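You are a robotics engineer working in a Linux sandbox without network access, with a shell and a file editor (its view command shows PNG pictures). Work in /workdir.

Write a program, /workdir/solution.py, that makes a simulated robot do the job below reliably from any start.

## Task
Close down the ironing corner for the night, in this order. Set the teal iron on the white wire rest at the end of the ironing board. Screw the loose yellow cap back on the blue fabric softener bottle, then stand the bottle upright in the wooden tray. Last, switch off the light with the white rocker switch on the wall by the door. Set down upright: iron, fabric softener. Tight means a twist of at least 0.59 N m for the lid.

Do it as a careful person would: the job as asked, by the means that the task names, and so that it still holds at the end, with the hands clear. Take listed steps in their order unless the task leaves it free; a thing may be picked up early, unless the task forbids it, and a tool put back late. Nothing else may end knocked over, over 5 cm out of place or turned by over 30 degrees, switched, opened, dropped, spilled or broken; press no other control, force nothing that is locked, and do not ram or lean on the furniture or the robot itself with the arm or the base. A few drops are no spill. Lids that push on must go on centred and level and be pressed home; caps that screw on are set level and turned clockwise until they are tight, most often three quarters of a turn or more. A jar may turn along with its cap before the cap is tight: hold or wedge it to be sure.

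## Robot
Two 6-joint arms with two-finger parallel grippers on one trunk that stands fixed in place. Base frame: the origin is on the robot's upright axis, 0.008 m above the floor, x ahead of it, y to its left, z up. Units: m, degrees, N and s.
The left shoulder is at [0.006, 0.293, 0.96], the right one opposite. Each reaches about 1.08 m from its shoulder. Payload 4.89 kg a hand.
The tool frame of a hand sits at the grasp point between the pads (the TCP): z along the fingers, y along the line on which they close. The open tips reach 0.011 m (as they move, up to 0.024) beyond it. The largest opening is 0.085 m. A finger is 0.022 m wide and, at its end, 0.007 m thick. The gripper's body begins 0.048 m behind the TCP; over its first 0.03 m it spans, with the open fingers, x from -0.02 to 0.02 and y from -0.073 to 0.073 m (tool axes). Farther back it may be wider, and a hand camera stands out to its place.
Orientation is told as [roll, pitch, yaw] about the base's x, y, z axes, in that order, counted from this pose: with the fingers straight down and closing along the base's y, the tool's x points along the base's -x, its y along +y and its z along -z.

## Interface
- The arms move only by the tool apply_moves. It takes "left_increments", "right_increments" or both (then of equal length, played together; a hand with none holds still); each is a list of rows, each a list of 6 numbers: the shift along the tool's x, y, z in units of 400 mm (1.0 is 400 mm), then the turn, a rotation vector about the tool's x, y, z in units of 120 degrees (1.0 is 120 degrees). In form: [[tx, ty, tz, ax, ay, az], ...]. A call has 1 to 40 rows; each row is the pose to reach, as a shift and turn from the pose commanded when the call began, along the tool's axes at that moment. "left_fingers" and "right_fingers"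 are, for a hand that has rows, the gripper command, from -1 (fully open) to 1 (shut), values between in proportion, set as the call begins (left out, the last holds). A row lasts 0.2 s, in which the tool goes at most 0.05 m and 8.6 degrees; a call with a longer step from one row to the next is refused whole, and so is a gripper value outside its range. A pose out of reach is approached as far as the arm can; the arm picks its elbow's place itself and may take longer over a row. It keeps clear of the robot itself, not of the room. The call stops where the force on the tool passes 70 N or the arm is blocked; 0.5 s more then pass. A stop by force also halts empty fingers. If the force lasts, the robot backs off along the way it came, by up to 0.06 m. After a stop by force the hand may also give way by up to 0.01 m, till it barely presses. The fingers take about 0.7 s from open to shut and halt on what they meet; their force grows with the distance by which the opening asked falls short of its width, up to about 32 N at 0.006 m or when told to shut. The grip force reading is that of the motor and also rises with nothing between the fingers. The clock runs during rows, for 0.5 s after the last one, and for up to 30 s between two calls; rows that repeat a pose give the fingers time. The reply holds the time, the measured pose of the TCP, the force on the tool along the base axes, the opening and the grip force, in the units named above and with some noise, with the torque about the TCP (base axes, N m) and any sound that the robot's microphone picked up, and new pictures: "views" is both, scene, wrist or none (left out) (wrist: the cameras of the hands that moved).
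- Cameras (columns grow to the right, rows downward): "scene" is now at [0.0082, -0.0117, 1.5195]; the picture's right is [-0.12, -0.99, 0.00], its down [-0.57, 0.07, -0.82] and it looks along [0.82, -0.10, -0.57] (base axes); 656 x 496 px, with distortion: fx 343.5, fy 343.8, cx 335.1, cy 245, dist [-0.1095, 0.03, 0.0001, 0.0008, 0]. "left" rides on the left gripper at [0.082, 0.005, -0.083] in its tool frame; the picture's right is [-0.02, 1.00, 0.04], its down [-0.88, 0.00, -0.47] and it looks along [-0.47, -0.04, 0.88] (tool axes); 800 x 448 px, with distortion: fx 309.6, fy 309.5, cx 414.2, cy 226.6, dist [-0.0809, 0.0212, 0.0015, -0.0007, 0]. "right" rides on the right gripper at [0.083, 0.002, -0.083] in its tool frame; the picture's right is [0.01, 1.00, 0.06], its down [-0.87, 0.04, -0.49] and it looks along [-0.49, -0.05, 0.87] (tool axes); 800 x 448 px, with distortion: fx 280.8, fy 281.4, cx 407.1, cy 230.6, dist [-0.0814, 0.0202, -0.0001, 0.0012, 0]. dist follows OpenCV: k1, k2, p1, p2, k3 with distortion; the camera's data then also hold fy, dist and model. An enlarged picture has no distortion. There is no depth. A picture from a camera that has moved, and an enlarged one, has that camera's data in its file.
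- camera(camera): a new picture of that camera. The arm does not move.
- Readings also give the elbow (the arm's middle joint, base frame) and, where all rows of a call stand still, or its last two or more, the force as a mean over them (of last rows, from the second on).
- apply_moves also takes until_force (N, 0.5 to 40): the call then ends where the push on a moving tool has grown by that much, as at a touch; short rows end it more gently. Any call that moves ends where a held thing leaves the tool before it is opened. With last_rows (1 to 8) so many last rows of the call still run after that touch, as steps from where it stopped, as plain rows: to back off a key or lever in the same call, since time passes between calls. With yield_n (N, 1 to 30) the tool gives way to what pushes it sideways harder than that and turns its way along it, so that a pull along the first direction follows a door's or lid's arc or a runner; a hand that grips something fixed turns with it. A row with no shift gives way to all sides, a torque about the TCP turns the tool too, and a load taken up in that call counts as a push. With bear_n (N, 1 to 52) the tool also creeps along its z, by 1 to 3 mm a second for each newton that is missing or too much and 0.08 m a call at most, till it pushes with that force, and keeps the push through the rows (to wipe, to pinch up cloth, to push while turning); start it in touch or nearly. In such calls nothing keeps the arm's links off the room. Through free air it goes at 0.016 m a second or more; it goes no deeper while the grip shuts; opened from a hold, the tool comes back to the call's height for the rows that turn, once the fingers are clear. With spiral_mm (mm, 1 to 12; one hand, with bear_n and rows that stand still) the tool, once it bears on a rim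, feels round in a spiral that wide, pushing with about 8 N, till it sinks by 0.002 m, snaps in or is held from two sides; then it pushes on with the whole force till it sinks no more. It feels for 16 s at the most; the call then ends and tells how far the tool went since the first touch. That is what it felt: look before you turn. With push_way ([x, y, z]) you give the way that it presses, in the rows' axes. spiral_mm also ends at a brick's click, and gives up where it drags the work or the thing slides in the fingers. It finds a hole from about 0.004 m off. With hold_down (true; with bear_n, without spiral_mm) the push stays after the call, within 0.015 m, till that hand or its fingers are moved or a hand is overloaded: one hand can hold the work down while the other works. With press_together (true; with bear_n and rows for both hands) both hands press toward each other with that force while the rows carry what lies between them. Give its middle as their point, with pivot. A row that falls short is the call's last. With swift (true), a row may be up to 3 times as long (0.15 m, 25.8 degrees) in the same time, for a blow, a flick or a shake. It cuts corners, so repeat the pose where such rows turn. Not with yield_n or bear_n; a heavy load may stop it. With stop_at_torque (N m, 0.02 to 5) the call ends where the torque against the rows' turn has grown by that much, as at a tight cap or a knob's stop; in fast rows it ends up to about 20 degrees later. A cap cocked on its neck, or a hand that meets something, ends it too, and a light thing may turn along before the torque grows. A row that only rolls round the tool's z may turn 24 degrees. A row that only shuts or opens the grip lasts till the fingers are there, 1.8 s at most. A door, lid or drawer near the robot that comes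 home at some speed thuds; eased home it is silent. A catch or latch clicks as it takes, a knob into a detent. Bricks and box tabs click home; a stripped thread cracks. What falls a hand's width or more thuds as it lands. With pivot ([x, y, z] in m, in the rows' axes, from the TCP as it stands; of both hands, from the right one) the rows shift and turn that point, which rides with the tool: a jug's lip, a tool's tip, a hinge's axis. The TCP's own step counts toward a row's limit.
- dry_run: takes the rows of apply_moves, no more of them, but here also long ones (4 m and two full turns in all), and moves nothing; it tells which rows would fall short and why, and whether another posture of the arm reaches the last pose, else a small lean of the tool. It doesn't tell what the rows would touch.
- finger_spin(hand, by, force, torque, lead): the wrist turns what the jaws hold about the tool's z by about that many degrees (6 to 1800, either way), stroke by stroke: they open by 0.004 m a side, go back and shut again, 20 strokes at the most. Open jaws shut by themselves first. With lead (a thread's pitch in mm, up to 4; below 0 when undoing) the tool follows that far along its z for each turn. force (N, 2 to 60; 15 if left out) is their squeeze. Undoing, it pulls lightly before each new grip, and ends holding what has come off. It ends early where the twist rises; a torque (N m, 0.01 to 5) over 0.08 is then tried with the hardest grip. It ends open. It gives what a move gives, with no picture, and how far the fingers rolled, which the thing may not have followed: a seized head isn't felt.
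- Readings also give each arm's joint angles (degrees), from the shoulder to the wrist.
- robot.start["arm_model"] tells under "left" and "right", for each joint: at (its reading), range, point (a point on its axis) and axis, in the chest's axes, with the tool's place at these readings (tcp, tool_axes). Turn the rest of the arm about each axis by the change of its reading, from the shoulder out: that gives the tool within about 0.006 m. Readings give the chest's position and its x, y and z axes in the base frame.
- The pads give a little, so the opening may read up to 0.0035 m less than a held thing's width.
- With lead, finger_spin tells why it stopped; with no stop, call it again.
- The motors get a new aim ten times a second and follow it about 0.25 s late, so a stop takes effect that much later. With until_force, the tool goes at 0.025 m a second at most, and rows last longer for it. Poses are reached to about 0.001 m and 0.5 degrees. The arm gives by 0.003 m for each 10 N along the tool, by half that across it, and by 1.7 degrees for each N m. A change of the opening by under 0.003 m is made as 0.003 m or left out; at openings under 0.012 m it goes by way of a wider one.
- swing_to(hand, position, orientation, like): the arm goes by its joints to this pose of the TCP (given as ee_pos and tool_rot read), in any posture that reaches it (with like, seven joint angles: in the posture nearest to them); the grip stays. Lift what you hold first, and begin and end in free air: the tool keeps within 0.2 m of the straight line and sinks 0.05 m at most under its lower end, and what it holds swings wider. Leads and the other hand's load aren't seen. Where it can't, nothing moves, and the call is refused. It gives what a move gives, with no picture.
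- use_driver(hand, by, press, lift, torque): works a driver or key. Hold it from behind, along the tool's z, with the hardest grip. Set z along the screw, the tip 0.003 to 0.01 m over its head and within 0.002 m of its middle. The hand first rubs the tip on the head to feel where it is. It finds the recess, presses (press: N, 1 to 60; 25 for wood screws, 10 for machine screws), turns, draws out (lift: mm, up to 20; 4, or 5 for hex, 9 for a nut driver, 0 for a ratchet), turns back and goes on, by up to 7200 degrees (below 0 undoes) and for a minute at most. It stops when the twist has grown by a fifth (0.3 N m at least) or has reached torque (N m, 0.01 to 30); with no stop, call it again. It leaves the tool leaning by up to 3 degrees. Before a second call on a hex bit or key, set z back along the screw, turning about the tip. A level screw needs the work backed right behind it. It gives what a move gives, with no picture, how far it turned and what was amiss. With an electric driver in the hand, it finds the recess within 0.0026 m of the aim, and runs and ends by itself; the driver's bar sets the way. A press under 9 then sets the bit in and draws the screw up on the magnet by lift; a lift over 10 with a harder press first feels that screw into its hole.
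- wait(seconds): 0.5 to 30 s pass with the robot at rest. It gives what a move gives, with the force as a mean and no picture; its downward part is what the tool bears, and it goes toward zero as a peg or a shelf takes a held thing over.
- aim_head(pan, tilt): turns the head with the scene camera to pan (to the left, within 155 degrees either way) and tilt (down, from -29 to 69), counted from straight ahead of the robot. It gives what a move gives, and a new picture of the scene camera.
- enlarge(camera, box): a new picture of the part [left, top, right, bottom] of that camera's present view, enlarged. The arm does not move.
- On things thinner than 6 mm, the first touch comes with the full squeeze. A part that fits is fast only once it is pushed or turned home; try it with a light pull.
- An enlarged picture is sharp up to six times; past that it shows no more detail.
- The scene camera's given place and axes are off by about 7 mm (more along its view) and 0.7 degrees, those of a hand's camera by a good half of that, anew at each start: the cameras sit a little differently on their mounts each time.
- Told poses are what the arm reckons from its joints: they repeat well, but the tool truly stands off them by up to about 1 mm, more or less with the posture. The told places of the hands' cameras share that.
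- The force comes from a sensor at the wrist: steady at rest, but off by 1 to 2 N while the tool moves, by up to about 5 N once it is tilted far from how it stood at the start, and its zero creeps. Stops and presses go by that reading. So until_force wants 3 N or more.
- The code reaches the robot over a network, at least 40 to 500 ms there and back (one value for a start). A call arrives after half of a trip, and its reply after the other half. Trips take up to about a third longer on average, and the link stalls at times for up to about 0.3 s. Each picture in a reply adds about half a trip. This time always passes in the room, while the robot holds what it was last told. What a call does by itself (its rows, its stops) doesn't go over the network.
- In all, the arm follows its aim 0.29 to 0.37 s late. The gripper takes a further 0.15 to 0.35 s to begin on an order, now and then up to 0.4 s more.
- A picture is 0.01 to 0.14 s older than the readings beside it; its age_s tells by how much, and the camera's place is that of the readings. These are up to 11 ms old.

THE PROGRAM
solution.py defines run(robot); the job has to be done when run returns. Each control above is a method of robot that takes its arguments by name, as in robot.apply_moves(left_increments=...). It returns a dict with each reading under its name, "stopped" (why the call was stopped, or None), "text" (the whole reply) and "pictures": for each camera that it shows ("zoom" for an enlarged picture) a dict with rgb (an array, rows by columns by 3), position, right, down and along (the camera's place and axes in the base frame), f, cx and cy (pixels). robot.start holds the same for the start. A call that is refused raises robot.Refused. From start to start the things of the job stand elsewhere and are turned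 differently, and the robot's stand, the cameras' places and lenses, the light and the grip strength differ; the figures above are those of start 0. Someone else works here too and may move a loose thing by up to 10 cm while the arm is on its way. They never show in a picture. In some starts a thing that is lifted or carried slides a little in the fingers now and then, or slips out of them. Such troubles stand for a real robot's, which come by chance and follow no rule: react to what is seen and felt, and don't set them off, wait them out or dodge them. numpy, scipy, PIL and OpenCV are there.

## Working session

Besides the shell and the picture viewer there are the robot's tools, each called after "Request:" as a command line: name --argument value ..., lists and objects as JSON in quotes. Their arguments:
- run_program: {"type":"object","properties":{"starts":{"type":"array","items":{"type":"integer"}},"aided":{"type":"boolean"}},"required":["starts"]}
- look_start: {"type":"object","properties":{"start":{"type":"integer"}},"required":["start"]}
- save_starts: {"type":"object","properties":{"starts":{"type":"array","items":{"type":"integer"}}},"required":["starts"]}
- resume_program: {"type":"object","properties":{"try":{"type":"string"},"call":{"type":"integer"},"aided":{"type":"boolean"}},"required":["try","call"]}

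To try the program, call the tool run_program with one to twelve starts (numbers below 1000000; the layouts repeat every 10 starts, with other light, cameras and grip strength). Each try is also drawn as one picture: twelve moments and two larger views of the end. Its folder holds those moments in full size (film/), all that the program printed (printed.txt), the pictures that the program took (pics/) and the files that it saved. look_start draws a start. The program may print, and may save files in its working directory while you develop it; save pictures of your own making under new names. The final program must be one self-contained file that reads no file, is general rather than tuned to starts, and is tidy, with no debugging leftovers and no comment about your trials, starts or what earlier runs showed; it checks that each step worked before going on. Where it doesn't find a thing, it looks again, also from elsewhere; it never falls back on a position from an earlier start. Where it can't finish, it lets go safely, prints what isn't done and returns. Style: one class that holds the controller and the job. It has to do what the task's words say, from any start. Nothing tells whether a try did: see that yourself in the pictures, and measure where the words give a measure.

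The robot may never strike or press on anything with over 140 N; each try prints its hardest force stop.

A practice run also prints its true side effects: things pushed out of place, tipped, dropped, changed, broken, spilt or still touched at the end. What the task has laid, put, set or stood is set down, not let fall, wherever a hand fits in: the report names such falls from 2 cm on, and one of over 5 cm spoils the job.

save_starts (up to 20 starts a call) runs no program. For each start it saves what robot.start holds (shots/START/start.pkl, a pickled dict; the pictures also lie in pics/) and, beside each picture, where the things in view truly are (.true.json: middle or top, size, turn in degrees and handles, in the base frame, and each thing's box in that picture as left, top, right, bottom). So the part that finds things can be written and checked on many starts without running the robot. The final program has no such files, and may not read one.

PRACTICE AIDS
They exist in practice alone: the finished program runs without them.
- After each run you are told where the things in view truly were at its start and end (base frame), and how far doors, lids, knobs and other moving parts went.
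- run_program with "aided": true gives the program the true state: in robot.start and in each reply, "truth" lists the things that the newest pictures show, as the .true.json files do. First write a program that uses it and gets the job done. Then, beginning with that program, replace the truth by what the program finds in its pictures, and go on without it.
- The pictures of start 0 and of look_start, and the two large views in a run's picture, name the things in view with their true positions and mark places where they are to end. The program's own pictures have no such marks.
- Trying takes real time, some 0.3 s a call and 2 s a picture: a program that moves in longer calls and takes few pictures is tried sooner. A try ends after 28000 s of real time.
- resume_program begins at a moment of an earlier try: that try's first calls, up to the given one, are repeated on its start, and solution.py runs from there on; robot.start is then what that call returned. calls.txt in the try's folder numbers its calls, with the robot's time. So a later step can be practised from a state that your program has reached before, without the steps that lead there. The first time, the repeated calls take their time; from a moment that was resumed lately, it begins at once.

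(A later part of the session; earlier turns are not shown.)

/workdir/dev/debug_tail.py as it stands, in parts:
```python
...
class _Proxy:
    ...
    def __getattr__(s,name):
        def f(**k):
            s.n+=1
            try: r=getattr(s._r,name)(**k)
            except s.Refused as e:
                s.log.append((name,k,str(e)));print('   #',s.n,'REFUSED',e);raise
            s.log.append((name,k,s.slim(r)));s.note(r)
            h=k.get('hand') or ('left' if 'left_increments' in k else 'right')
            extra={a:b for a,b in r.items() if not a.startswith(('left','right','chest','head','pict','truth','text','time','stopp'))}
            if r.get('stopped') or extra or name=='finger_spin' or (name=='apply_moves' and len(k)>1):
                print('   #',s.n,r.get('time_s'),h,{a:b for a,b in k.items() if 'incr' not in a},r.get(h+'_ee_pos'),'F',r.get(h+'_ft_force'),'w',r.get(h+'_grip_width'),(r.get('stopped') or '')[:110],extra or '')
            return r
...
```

```bash
cd /workdir; sed -i "s/            if r.get('stopped') or extra or/            if name in('camera','enlarge'): return r\n            if r.get('stopped') or extra or/" dev/debug_tail.py; grep -v "None F None" runs/013_start2/printed.txt | grep -v TRUE | cut -c1-230 | head -60; echo; grep -v "None F None" runs/013_start3/printed.txt | cut -c1-230 | head -90
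```

```text
 > survey [] call 0
      {'iron': [1.01, 1.01], 'bottle': [1.003, 1.003], 'cap': [0.974, 0.974], 'tray': [0.981, 1.007]} iron [-0.4 -1.5  2.2] -0d m0.93 | bottle [-0.9 -1.   5.5] -0d m0.96 | cap [-0.8 -2.2  3.9] 0d m0.89 | tray [-3.4 -4.4  4.1] -1d 
 > rest_iron [] call 36
 > take ['iron'] call 36
      plan iron left grasp [-105.    0.  180.] goal [-0.008  0.    -0.019] -90 0.0s
      #42 iron:1 bottle:4 cap:1 tray:2 iron [-0.3 -1.6  2.7] -0d m0.96 | bottle [-1.9 -1.9  7.2] 2d m0.98 | cap [-0.8 -3.1  3.5] 0d m0.97 | tray [-4.9 -4.7  4.8] -1d m0.98
   # 44 86.8 left {'until_force': 8} [0.5299, 0.1093, 1.0082] F [-0.3, 0.6, 0.3] w 0.0853  
   # 45 88.9 left {'left_fingers': 1.0} [0.5303, 0.1096, 1.0085] F [2.9, 0.6, 0.9] w 0.0293  
 > put ['left'] call 45
   # 49 96.9 left {'until_force': 14} [0.4632, -0.0506, 0.99] F [0.7, 0.5, -10.6] w 0.0293 stopped in row 8 (left hand): the force on the tool changed by as much as was asked; the commanded pose now li 
   # 51 99.7 left {'left_fingers': -1.0} [0.4631, -0.0511, 0.9899] F [-0.1, 0.4, 0.0] w 0.0853  
      #55 iron:4 bottle:4 cap:1 tray:2 iron [-2.2 -1.3  6.3] -0d m0.93 | bottle [-2.3 -1.8  5.8] -1d m0.98 | cap [-1.5 -2.3  3.6] 0d m0.94 | tray [-5.7 -5.6  5.3] -1d m0.96
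 > close_bottle [] call 55
      #58 iron:1 bottle:1 cap:0 tray:1 iron [-1.8 -1.2  5.8] 0d m0.89 | bottle [-2.3 -1.   6.4] -1d m0.98 | cap [-1.7 -2.3  3.6] 0d m0.94 | tray [-6.3 -6.   6.1] -1d m0.96
 > take ['bottle'] call 58
      plan bottle left grasp [-34.   0. 160.] goal [ 0.36  -0.035  0.   ] 30 0.4s
      #64 iron:1 bottle:3 cap:4 tray:5 iron [-1.5 -1.1  5.3] -0d m0.89 | bottle [0.1 0.3 5.8] -1d m0.97 | cap [ 0.7 -0.5  1.8] 0d m0.94 | tray [-2.4 -4.3  3.9] -1d m0.96
   # 66 124.9 left {'until_force': 8} [0.7075, 0.1556, 1.1316] F [0.3, 0.4, 0.6] w 0.0853  
   # 67 127.4 left {'left_fingers': 1.0} [0.7073, 0.1568, 1.1316] F [-0.6, 0.5, 0.8] w 0.0424  
 > put ['left'] call 67
   # 71 133.8 left {'until_force': 10} [0.7277, 0.2053, 1.1321] F [0.8, -0.6, -5.3] w 0.0424 stopped in row 8 (left hand): the force on the tool changed by as much as was asked; the commanded pose now li 
   # 73 136.5 left {'left_fingers': -1.0} [0.727, 0.2053, 1.1315] F [-0.4, -0.2, 0.6] w 0.0853  
      #77 iron:1 bottle:4 cap:1 tray:1 iron [-1.1 -1.2  4.8] 0d m0.88 | bottle [ 0.4 -1.   5. ] -1d m0.97 | cap [ 0.2 -1.6  1.9] 0d m0.95 | tray [-2.7 -3.8  4.1] -1d m0.97
 > take ['bottle'] call 79
      #86 iron:1 bottle:3 cap:2 tray:4 iron [-0.7 -1.4  4.5] 0d m0.89 | bottle [ 0.6 -2.   4. ] 1d m0.98 | cap [ 0.6 -2.2  0.4] 0d m0.95 | tray [-0.2 -3.7  1.6] -0d m0.97
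   # 88 161.3 right {'until_force': 8} [0.7278, 0.1858, 1.0257] F [0.1, 0.5, 4.4] w 0.0853  
   # 89 163.6 right {'right_fingers': 1.0} [0.7277, 0.1854, 1.026] F [-0.2, 0.2, 4.3] w 0.0636  
 > side_views ['left', 'bottle'] call 89
 > take ['cap'] call 98
      #106 iron:0 cap:2 tray:5 iron [-0.6 -1.1  4.4] 0d m0.89 | bottle [ 0.3 -1.3  5.3] 0d m0.96 | cap [ 0.8 -0.7  1.4] 0d m0.96 | tray [-2.1 -1.5  2.7] 0d m0.98
   # 108 194.1 left {'until_force': 8} [0.6137, 0.2813, 0.9063] F [-0.4, 0.7, 0.4] w 0.0853  
   # 109 196.5 left {'left_fingers': 1.0} [0.6136, 0.2812, 0.9064] F [-0.2, 0.7, 0.8] w 0.0489  
 > screw_cap ['left'] call 112
   # 115 211.1 left {'until_force': 4} [0.7253, 0.2053, 1.1695] F [-0.2, 0.5, 1.0] w 0.0489 stopped in row 10 (left hand): the force on the tool changed by as much as was asked; the commanded pose now l 
   # 117 222.1 left {'bear_n': 10, 'spiral_mm': 6} [0.7304, 0.2049, 1.1402] F [0.4, 0.4, 0.8] w 0.0489 stopped in row 5 (left hand): it sank and bears again, or is held from two sides; the commanded pose is now th {'the left tool 
   # 120 252.2 left {'hand': 'left', 'by': 900, 'force': 15, 'torque': 0.8, 'lead': 3} [0.7294, 0.2057, 1.1381] F [0.1, 0.2, -0.2] w 0.0728 the twist at the wrist rose to the torque asked for {'fingers rolled': 270.0, 'strokes': 4
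   # 122 254.8 left {'left_fingers': -1.0} [0.7294, 0.2057, 1.1381] F [0.4, 0.3, 0.0] w 0.0848  
   # 124 258.1 right {'right_fingers': -1.0} [0.7276, 0.1853, 1.0254] F [0.2, 0.8, 3.4] w 0.0853  
 > stow_bottle [] call 130
      #131 iron:0 bottle:8 tray:4 iron [-0.7 -1.2  4.4] -0d m0.89 | bottle [-4.8 -1.7  4.3] 1d m0.97 | tray [-2.3 -2.9  2.9] -1d m0.97
 > take ['bottle'] call 131
      plan bottle left grasp [-118.    2.  159.] goal [0.609 0.036 0.007] 113 0.4s
      #137 iron:0 bottle:11 tray:3 iron [-0.8 -1.2  4.1] -0d m0.93 | bottle [ 1.4 -3.   2.1] -4d m0.92 | tray [-1.9 -5.6  4.3] -1d m0.96
   # 139 287.4 left {'until_force': 8} [0.7258, 0.2027, 1.1287] F [-0.9, 0.6, -0.8] w 0.0848  
   # 140 289.6 left {'left_fingers': 1.0} [0.726, 0.2034, 1.1289] F [-0.1, 1.8, -0.9] w 0.0496  
 > put ['left'] call 140
   # 144 301.0 left {'until_force': 10} [0.8402, 0.4379, 1.1354] F [0.6, 0.2, -4.5] w 0.0491 stopped in row 9 (left hand): the force on the tool changed by as much as was asked; the commanded pose now li 
   # 146 303.8 left {'left_fingers': -1.0} [0.8403, 0.4387, 1.1355] F [0.4, 0.1, 0.5] w 0.0848  
      #150 iron:0 bottle:7 tray:6 iron [-0.7 -1.2  3.8] -0d m0.89 | bottle [ 2.7 -0.5  3.9] -2d m0.97 | tray [-1.5 -1.5  4.9] -1d m0.93
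 > switch_off [] call 150
   # 154 314.6 right {'right_fingers': 1.0} [0.3199, -0.2186, 1.4604] F [-0.9, 1.0, 0.3] w 0.0  
   # 159 324.5 right {'until_force': 12} [0.6422, -0.3625, 1.1927] F [-2.1, 3.7, 2.8] w 0.0 stopped in row 9 (right hand): the force on the tool changed by as much as was asked; the commanded pose now l {'heard': 'click'}
   # 163 329.0 right {'right_fingers': -1.0} [0.5842, -0.3119, 1.194] F [-1.0, 1.5, 2.7] w 0.0853  
The ironing corner is closed down.
cpu 21 calls 165 pictures 38

 > survey [] call 0
      {'iron': [1.006, 1.006], 'bottle': [1.01, 1.01], 'cap': [1.009, 1.009], 'tray': [0.978, 0.897]} iron [-0.6 -0.8  0.3] 0d m0.96 | bottle [ 0.9 -0.   1.8] 0d m0.97 | cap [ 0.5  0.3 -0.1] 0d m0.91 | tray [-1.9 -0.3 -0.4] -0d m0
 > rest_iron [] call 36
 > take ['iron'] call 36
      plan iron right grasp [-84.   0. 180.] goal [-0.008  0.    -0.019] 90 0.0s
      #42 iron:2 bottle:2 cap:1 iron [-1.   1.   1.8] 0d m0.96 | bottle [-0.2  0.2  2.6] 0d m0.98 | cap [-0.9  0.   0.5] 0d m0.96 | tray [-1.9 -0.3 -0.4] -0d m0.95
   # 44 91.0 right {'until_force': 8} [0.5312, -0.081, 1.0119] F [-0.3, -0.3, 0.4] w 0.0851  
   # 45 93.0 right {'right_fingers': 1.0} [0.5309, -0.0813, 1.0111] F [-2.3, -1.6, 0.5] w 0.0292  
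 > put ['right'] call 45
      TRUE iron [0.539, -0.089, 0.96] -> [0.539, -0.09, 0.983] yaw 134.0 134.0 tilt 0
      TRUE iron [0.539, -0.09, 0.983] -> [0.447, -0.199, 0.983] yaw 134.0 128.0 tilt 0
      TRUE iron [0.447, -0.199, 0.983] -> [0.447, -0.199, 0.959] yaw 128.0 128.0 tilt 0
      TRUE iron [0.447, -0.199, 0.959] -> [0.447, -0.199, 0.942] yaw 128.0 128.0 tilt 1
   # 49 100.9 right {'until_force': 14} [0.4397, -0.1894, 0.9928] F [0.4, -0.1, -11.5] w 0.0292 stopped in row 8 (right hand): the force on the tool changed by as much as was asked; the commanded pose now l 
   # 51 103.7 right {'right_fingers': -1.0} [0.4393, -0.1895, 0.993] F [-0.2, 0.0, 0.1] w 0.0851  
      #55 iron:4 bottle:1 cap:0 tray:4 iron [-1.5  1.9  3.8] 1d m0.96 | bottle [-0.8  0.1  3.3] 1d m0.93 | cap [-0.9 -0.1  0.7] 0d m0.93 | tray [-5.  -2.   1.7] -0d m0.96
 > close_bottle [] call 55
      #58 iron:2 bottle:1 cap:0 tray:3 iron [-2.7  1.6  4.3] 1d m0.96 | bottle [-1.6 -0.1  3.5] 1d m0.98 | cap [-1.  -0.1  0.7] 0d m0.93 | tray [-7.  -2.4  3.4] -0d m0.95
 > take ['bottle'] call 58
      plan bottle left grasp [-11.   0. 160.] goal [0.15 0.07 0.  ] -75 0.4s
      #64 iron:1 bottle:4 cap:2 tray:7 iron [-2.9  1.9  4.8] 1d m0.96 | bottle [1.5 0.6 1.7] 2d m0.96 | cap [ 0.6  0.6 -0.3] 0d m0.94 | tray [-1.6 -1.8 -0.4] -0d m0.97
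   # 66 130.1 left {'until_force': 8} [0.7204, 0.0106, 1.1339] F [-0.4, -0.1, 0.2] w 0.0851  
   # 67 132.7 left {'left_fingers': 1.0} [0.7203, 0.0102, 1.1344] F [0.0, -0.5, 0.3] w 0.0414  
 > put ['left'] call 67
      TRUE fabric softener [0.719, 0.009, 1.016] -> [0.719, 0.008, 1.038] yaw -138.0 -137.0 tilt 0
      TRUE fabric softener [0.719, 0.008, 1.038] -> [0.524, -0.043, 1.038] yaw -137.0 143.0 tilt 1
      TRUE fabric softener [0.524, -0.043, 1.036] -> [0.524, -0.043, 1.016] yaw 143.0 143.0 tilt 0
   # 71 141.5 left {'until_force': 10} [0.5256, -0.0438, 1.1349] F [-0.6, -0.1, -5.1] w 0.0414 stopped in row 8 (left hand): the force on the tool changed by as much as was asked; the commanded pose now li 
   # 73 144.6 left {'left_fingers': -1.0} [0.5258, -0.0442, 1.1345] F [-0.6, -0.2, 0.3] w 0.0851  
      #77 iron:3 bottle:3 cap:1 tray:3 iron [-2.4  0.8  3.3] 0d m0.95 | bottle [ 0.9 -0.9  1.6] 1d m0.95 | cap [ 1.4  0.3 -0.9] 0d m0.96 | tray [-3.5 -0.9  0.8] -0d m0.96
 > take ['bottle'] call 79
      #86 iron:7 bottle:2 cap:1 tray:4 iron [ 0.3  0.1 -3.1] 0d m0.81 | bottle [ 0.5 -0.7  1. ] -0d m0.91 | cap [ 1.3  0.1 -1.9] 0d m0.97 | tray [-1.  -1.4 -0.9] -0d m0.93
   # 88 168.1 right {'until_force': 8} [0.481, -0.0116, 1.0489] F [-1.7, 2.1, -1.1] w 0.0851  
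      #94 iron:1 bottle:1 cap:1 tray:1 iron [ 0.3  0.3 -2.8] 0d m0.80 | bottle [ 0.1 -0.5  1.3] -0d m0.97 | cap [ 2.5  0.3 -2.1] 0d m0.97 | tray [-1.2 -1.2 -0.9] 0d m0.93
   # 96 177.3 right {'until_force': 8} [0.4814, -0.0122, 1.0493] F [-1.7, 1.4, -1.4] w 0.0851  
      #102 iron:0 bottle:0 cap:1 tray:0 iron [ 0.3  0.4 -2.8] 1d m0.80 | bottle [-0.1 -0.7  1.1] -0d m0.97 | cap [ 3.4 -0.  -2.4] 0d m0.97 | tray [-1.4 -1.3 -0.7] 0d m0.93
   # 104 187.1 right {'until_force': 8} [0.4867, -0.0159, 1.045] F [-1.2, 1.5, -1.4] w 0.0851  
      #110 iron:1 bottle:0 cap:0 tray:0 iron [ 0.1  0.3 -3. ] 0d m0.80 | bottle [ 0.3 -0.9  1.3] -0d m0.98 | cap [ 3.7  0.1 -2.6] 0d m0.97 | tray [-1.6 -1.3 -0.7] 0d m0.93
   # 112 196.5 right {'until_force': 8} [0.482, -0.012, 1.0495] F [-1.4, 1.7, -1.3] w 0.0851  
Trying to screw the cap on the bottle: the bottle can't be grasped.
 > let_go [] call 114
 > close_bottle [] call 117
      #118 iron:3 bottle:1 cap:1 tray:2 iron [-0.2  0.6 -0.4] 1d m0.97 | bottle [-0.4 -0.2  2. ] -1d m0.97 | cap [ 2.3  0.4 -2.5] 0d m0.95 | tray [-2.6 -1.1  0. ] -0d m0.97
 > take ['bottle'] call 118
      #125 iron:3 bottle:1 cap:1 tray:1 iron [ 0.2  0.4 -2.8] 1d m0.80 | bottle [-0.2 -0.7  1.1] -0d m0.98 | cap [ 3.3 -0.1 -2.5] 0d m0.97 | tray [-1.9 -1.6 -0.4] -0d m0.93
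   # 127 224.2 right {'until_force': 8} [0.4864, -0.0173, 1.0446] F [-1.6, 1.8, -1.6] w 0.0851  
      #133 iron:1 bottle:1 cap:0 tray:1 iron [ 0.2  0.3 -2.9] 0d m0.80 | bottle [-0.6 -0.2  0.9] -1d m0.98 | cap [ 3.5  0.2 -2.6] 0d m0.98 | tray [-1.5 -1.2 -0.5] 0d m0.93
   # 135 234.2 right {'until_force': 8} [0.4915, -0.0186, 1.0418] F [-1.3, 1.7, -1.2] w 0.0851  
   # 136 236.6 right {'right_fingers': 1.0} [0.491, -0.0186, 1.0422] F [-3.1, 1.7, -1.3] w 0.0607  
 > side_views ['left', 'bottle'] call 137
 > take ['cap'] call 146
      #152 iron:1 tray:5 iron [ 0.5  0.5 -2.6] 1d m0.91 | bottle [-13.   -1.7  -3.6] 8d m0.80 | cap [ 3.5  0.2 -2.6] 0d m0.98 | tray [-3.6 -1.1 -1. ] -1d m0.97
Trying to screw the cap on the bottle: the cap isn't to be seen.
 > let_go [] call 152
 > put ['right'] call 154
      TRUE fabric softener [0.523, -0.043, 1.016] -> [0.52, -0.041, 1.023] yaw 143.0 143.0 tilt 10
      TRUE fabric softener [0.52, -0.041, 1.023] -> [0.537, -0.054, 1.024] yaw 143.0 143.0 tilt 9
   # 158 273.3 right {'until_force': 10} [0.5082, -0.0321, 1.0497] F [-1.9, 1.8, -7.7] w 0.0603 stopped in row 4 (right hand): the force on the tool changed by as much as was asked; the commanded pose now l 
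      TRUE fabric softener [0.537, -0.054, 1.021] -> [0.521, -0.039, 1.016] yaw 143.0 143.0 tilt 0
   # 160 276.0 right {'right_fingers': -1.0} [0.5086, -0.0325, 1.0495] F [-1.3, 1.4, -1.5] w 0.0851  
 > close_bottle [] call 164
      #165 iron:3 bottle:18 cap:1 tray:3 iron [-0.1  0.6 -0.2] 1d m0.97 | bottle [-12.4   0.8  14.7] 1d m0.95 | cap [ 2.3  0.4 -2.5] 0d m0.95 | tray [-2.6 -1.2  0.1] -0d m0.97
 > take ['bottle'] call 165
      #172 iron:3 bottle:21 cap:1 tray:2 iron [ 0.4  0.3 -2.8] 0d m0.80 | bottle [ 2.8 -2.4  1.8] 0d m0.92 | cap [ 3.7  0.1 -2.6] 0d m0.97 | tray [-1.3 -1.2 -0.8] -0d m0.93
      #179 iron:0 bottle:4 cap:0 tray:1 iron [ 0.4  0.3 -3. ] 1d m0.80 | bottle [-0.5 -0.3  0.4] -0d m0.98 | cap [ 3.8  0.1 -2.8] 0d m0.97 | tray [-1.4 -1.3 -0.8] 0d m0.93
   # 181 311.1 right {'until_force': 8} [0.4826, -0.0095, 1.046] F [-1.5, 1.3, -1.1] w 0.0851  
      #187 iron:0 bottle:0 cap:0 tray:0 iron [ 0.5  0.3 -2.8] 0d m0.80 | bottle [-0.3 -0.7  0.5] -0d m0.98 | cap [ 4.2 -0.1 -2.8] 0d m0.98 | tray [-1.5 -1.3 -0.5] 0d m0.93
   # 189 320.8 right {'until_force': 8} [0.486, -0.0118, 1.0428] F [-2.1, 0.8, -1.4] w 0.0851  
      #195 iron:0 bottle:1 cap:1 tray:1 iron [ 0.4  0.3 -2.8] 0d m0.80 | bottle [-0.3 -0.1  0.5] -1d m0.97 | cap [ 4.9  0.3 -2.8] 0d m0.98 | tray [-1.3 -1.1 -0.8] -0d m0.93
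   # 197 330.5 right {'until_force': 8} [0.4858, -0.0116, 1.0443] F [-1.8, 1.0, -1.3] w 0.0851  
Trying to screw the cap on the bottle: the bottle can't be grasped.
 > let_go [] call 199
 > close_bottle [] call 202
      #203 iron:3 bottle:1 cap:2 tray:2 iron [-0.1  0.6 -0.4] 1d m0.97 | bottle [-0.5 -0.3  1.8] -1d m0.98 | cap [ 2.6  0.4 -2.9] 0d m0.95 | tray [-2.5 -1.1 -0.1] -0d m0.97
 > take ['bottle'] call 203
      #210 iron:3 bottle:1 cap:1 tray:1 iron [ 0.7  0.6 -2.8] 1d m0.80 | bottle [ 0.3 -1.   0.8] -1d m0.98 | cap [ 3.9 -0.1 -2.7] 0d m0.98 | tray [-2.2 -1.6 -0.1] -0d m0.93
   # 212 358.4 right {'until_force': 8} [0.4846, -0.0122, 1.0461] F [-1.5, 1.2, -1.6] w 0.0851  
      #218 iron:1 bottle:1 cap:0 tray:1 iron [ 0.2  0.3 -3. ] 0d m0.80 | bottle [-0.4 -0.4  0.4] -1d m0.98 | cap [ 3.6  0.1 -2.9] 0d m0.98 | tray [-1.2 -1.3 -1. ] -0d m0.93
   # 220 368.1 right {'until_force': 8} [0.4864, -0.0129, 1.0429] F [-1.6, 1.0, -1.5] w 0.0851  
      #226 iron:2 bottle:0 cap:1 tray:1 iron [ 1.2  0.5 -2.9] 1d m0.80 | bottle [-0.3 -0.7  0.6] -1d m0.98 | cap [ 4.2 -0.  -2.7] 0d m0.98 | tray [-1.1 -1.1 -0.9] 0d m0.93
   # 228 377.7 right {'until_force': 8} [0.4853, -0.0126, 1.0438] F [-1.8, 1.4, -1.2] w 0.0851  
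      #234 iron:1 bottle:1 cap:0 tray:1 iron [ 0.3  0.6 -2.5] 1d m0.80 | bottle [ 0.  -0.6  0.8] -0d m0.98 | cap [ 4.1 -0.  -2.6] 0d m0.98 | tray [-1.4 -1.3 -0.7] -0d m0.93
   # 236 387.2 right {'until_force': 8} [0.4817, -0.01, 1.0469] F [-1.6, 1.5, -1.2] w 0.0851  
Trying to screw the cap on the bottle: the bottle can't be grasped.
 > let_go [] call 238
 > close_bottle [] call 241
      #242 iron:3 bottle:2 cap:2 tray:1 iron [-0.3  0.6 -0.1] 1d m0.97 | bottle [-0.6 -0.2  2. ] -1d m0.98 | cap [ 2.3  0.4 -2.6] 0d m0.95 | tray [-2.6 -1.  -0.1] -0d m0.97
 > take ['bottle'] call 242
      #249 iron:3 bottle:2 cap:2 tray:1 iron [ 0.8  0.5 -3. ] 1d m0.80 | bottle [-0.1 -0.5  0.6] -1d m0.98 | cap [ 3.8  0.2 -2.5] 0d m0.97 | tray [-1.5 -0.9 -0.6] -0d m0.93
   # 251 415.2 right {'until_force': 8} [0.4881, -0.0136, 1.0423] F [-1.7, 1.1, -1.4] w 0.0851  
```

View /workdir/runs/013_start3/film.png

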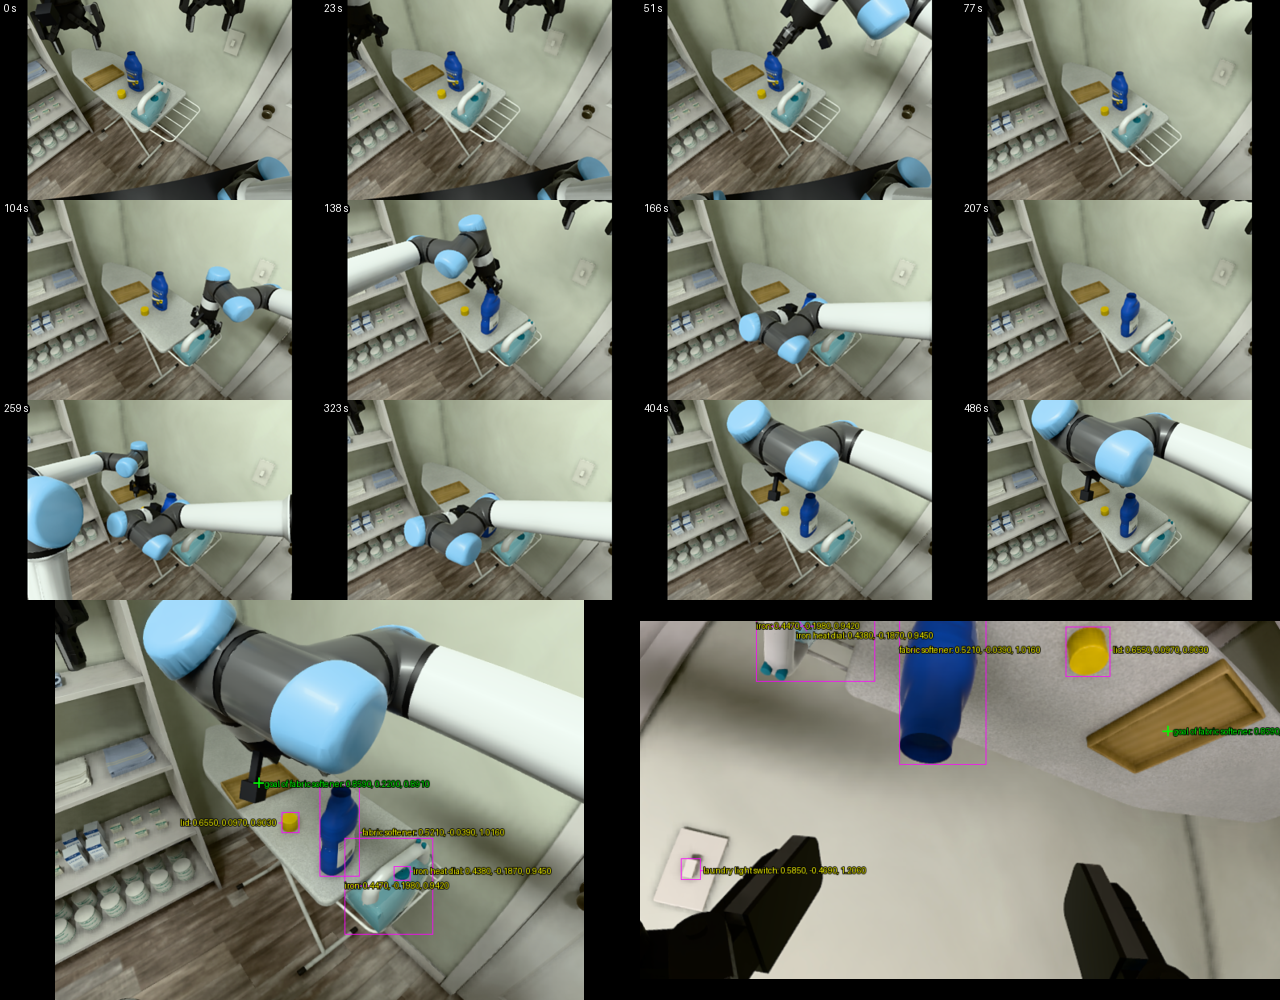

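```bash
cd /workdir && wc -l parts/* && cat parts/0_head.py parts/1_geometry.py parts/2_arm.py
```

```text
   19 parts/0_head.py
   97 parts/1_geometry.py
   53 parts/2_arm.py
  124 parts/3_camera.py
  144 parts/4_things.py
   57 parts/5_fixtures.py
  532 parts/6_job.py
 1026 total
import itertools

import cv2
import numpy as np
from numpy.linalg import inv, norm
from scipy import ndimage
from scipy.optimize import least_squares, minimize
from scipy.spatial.distance import cdist
from scipy.spatial.transform import Rotation

UP = np.array([0.0, 0.0, 1.0])
CIRCLE = np.array([[np.cos(angle), np.sin(angle), 0] for angle in np.arange(32) * np.pi / 16])
MOUNT_SPREAD = {"left": (0.003, 0.4), "right": (0.003, 0.4), "scene": (0.005, 0.7)}

HANDS = ("left", "right")
ARM_ROOT = np.array([0.06, -0.42, 0.96])
UPPER_ARM, FOREARM, ARM_OFFSET, WRIST_LINK, HAND_LENGTH = 0.425, 0.392, 0.134, 0.1, 0.242
JOINT_RANGE = np.array([[-100, -40, 14, -55, 22, -168], [110, 100, 150, 260, 158, 168]])
FULL_OPENING = 0.0853


# ---------------------------------------------------------------- poses (4 x 4 matrices)

def pose(position=(0, 0, 0), heading=0.0, lean=0.0, nod=0.0):
    """Pose (or stack of poses) at a position, turned about its own z, x and y in turn (degrees)."""
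    angles = np.stack(np.broadcast_arrays(heading, lean, nod, np.asarray(position)[..., 0])[:3], axis=-1)
    matrix = np.tile(np.eye(4), angles.shape[:-1] + (1, 1))
    matrix[..., :3, :3] = Rotation.from_euler("ZXY", angles, degrees=True).as_matrix()
    matrix[..., :3, 3] = position
    return matrix


def twist(vector):
    """Pose from a shift and a rotation vector (radians)."""
    matrix = pose(vector[:3])
    matrix[:3, :3] = cv2.Rodrigues(np.array(vector[3:6], float))[0]
    return matrix


def hand_pose(position, heading, pitch=90.0, lean=0.0):
    """Tool pose with the fingers pitch degrees below the level, toward the heading.

    The camera is on the side away from the heading; lean tilts the hand sideways.
    """
    return pose(position, heading, lean, pitch + 90)


def shifted(poses, shift):
    moved = np.array(poses)
    moved[..., :3, 3] += shift
    return moved


def apply(poses, points):
    """Points of a frame (or of a stack of frames), seen from outside it."""
    turned = np.asarray(points, float) @ np.swapaxes(poses[..., :3, :3], -1, -2)
    return turned + (poses[..., None, :3, 3] if np.ndim(points) > 1 else poses[..., :3, 3])


def dot(first, second):
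    return np.sum(first * second, axis=-1)


def unit(vectors):
    return vectors / np.maximum(norm(vectors, axis=-1, keepdims=True), 1e-12)


def yaw_of(matrix):
    return np.degrees(np.arctan2(matrix[1, 0], matrix[0, 0]))


def tilt_of(matrix):
    return np.degrees(np.arccos(np.clip(matrix[2, 2], -1, 1)))


def gap(first, second):
    """Distance (m) and angle (degrees) between two poses."""
    cosine = (np.sum(first[:3, :3] * second[:3, :3]) - 1) / 2
    return norm(first[:3, 3] - second[:3, 3]), np.degrees(np.arccos(np.clip(cosine, -1, 1)))


def backed(tools, distance):
    """Tool poses drawn back along the fingers."""
    return tools @ pose(-distance * UP)


def softened(misses, scale):
    """Misses whose squares grow only slowly beyond the scale, so that strays don't count."""
    return np.sign(misses) * scale * np.sqrt(np.log1p((misses / scale) ** 2))


def box_distance(points, low, high):
    """Signed distance from a box that is square to the axes."""
    outside = np.maximum(np.subtract(low, points), np.subtract(points, high))
    return norm(np.maximum(outside, 0), axis=-1) + np.minimum(outside.max(axis=-1), 0)


def body_distance(points, body):
    """Roughly the signed distance from the convex hull of a body's points."""
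    ways = np.mgrid[-2:3, -2:3, -1:2].reshape(3, -1).T
    normals = unit(ways[ways.any(axis=1)] / np.sqrt(np.ptp(body, axis=0))).astype(np.float32)
    reach = (body @ normals.T).max(axis=0).astype(np.float32)
    distance = box_distance(points, body.min(axis=0), body.max(axis=0))
    near = distance < 0.12
    distance[near] = np.maximum(distance[near], (points[near].astype(np.float32) @ normals.T - reach).max(axis=1))
    return distance


def tightness(clearance):
    """Cost of passing an obstacle with this much room."""
    return 10 * np.maximum(1 - clearance / 0.05, 0) ** 3 + BLOCKED * (clearance < 0.002)


def combinations(*choices):
    """One array for each choice, together running through all of their combinations."""
    return np.array(list(itertools.product(*choices)), float).T


# ---------------------------------------------------------------- the arms

def arm_posture(hand, tools):
    """For a stack of tool poses: the joint angles (degrees) and the corners of the arm's centre line."""
    mirror = np.array([1, -1 if hand == "left" else 1, 1])
    across, along, tcp = (tools[:, :3, column] * mirror for column in (0, 2, 3))
    wrist = tcp - HAND_LENGTH * along - ARM_ROOT
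    swing = np.arctan2(wrist[:, 1], wrist[:, 0]) - np.arcsin(np.minimum(ARM_OFFSET / norm(wrist[:, :2], axis=1), 1))
    ahead = np.column_stack([np.cos(swing), np.sin(swing), 0 * swing])
    side = np.cross(UP, ahead)
    link = unit(np.cross(along, side))
    end = wrist - WRIST_LINK * link - ARM_OFFSET * side
    bend = np.arccos(np.clip((dot(end, end) - UPPER_ARM ** 2 - FOREARM ** 2) / (2 * UPPER_ARM * FOREARM), -1, 1))
    lift = np.arctan2(dot(end, ahead), end[:, 2]) - np.arctan2(np.sin(bend), UPPER_ARM / FOREARM + np.cos(bend))
    elbow = UPPER_ARM * (np.sin(lift)[:, None] * ahead + np.cos(lift)[:, None] * UP)
    joints = [swing, lift, bend, lift + bend + np.arctan2(link[:, 2], dot(link, ahead)),
              np.arccos(np.clip(dot(along, side), -1, 1)),
              np.arctan2(dot(np.cross(across, link), along), -dot(across, link))]
    corners = [0 * side, ARM_OFFSET * side, elbow + ARM_OFFSET * side, elbow, end, end + ARM_OFFSET * side, wrist]
    return np.degrees(np.column_stack(joints)), (np.stack(corners, axis=1) + ARM_ROOT) * mirror


def link_balls(corners):
    """Centres and radii of balls that wrap an arm's joints and its two long links."""
    links = [corners[:, first] * (1 - share) + corners[:, first + 1] * share
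             for first in (1, 3) for share in (0.2, 0.4, 0.6, 0.8)]
    return np.concatenate([corners, np.stack(links, axis=1)], axis=1), np.repeat([0.075, 0.062, 0.05], [4, 3, 8])


def hand_balls(opening):
    """Centres (tool frame) and radii of balls that wrap the fingers, the gripper and its camera."""
    half, tip = opening / 2, 0.024 - 0.013 * (opening / FULL_OPENING) ** 2
    finger = np.array([[0, half + 0.003, tip - 0.01, 0.01], [0, half + 0.006, tip - 0.028, 0.012],
                       [0, half + 0.012, tip - 0.045, 0.016], [0, 0.03 + 0.55 * half, -0.06, 0.021]])
    body = [[0, 0, -0.09, 0.042], [0, 0, -0.135, 0.042], [0, 0, -0.18, 0.045], [0.09, 0, -0.1, 0.035]]
    balls = np.concatenate([finger, finger * [1, -1, 1, 1], body])
    return balls[:, :3], balls[:, 3]


def leg(hand, start, end, step):
    """Tool poses along a straight move that starts and ends softly and turns within the wrist's range."""
    ends = np.array([start, end])
    angles = Rotation.from_matrix(ends[:, :3, :3]).as_euler("ZXY", degrees=True)
    swing = arm_posture(hand, ends)[0][:, 0] * (-1 if hand == "left" else 1)
    middle = np.column_stack([swing, [0, 0], [180, 180]])
    values = np.column_stack([ends[:, :3, 3], (angles - middle + 180) % 360 + middle - 180])
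    change = values[1] - values[0]
    count = int(max(norm(change[:3]) / step, np.hypot(abs(change[3]) + abs(change[5]), change[4]) / 5.5)) + 2
    shares = np.arange(1, count + 1)[:, None] / count
    values = values[0] + change * shares ** 2 * (3 - 2 * shares)
    return pose(values[:, :3], *values[:, 3:].T)
```

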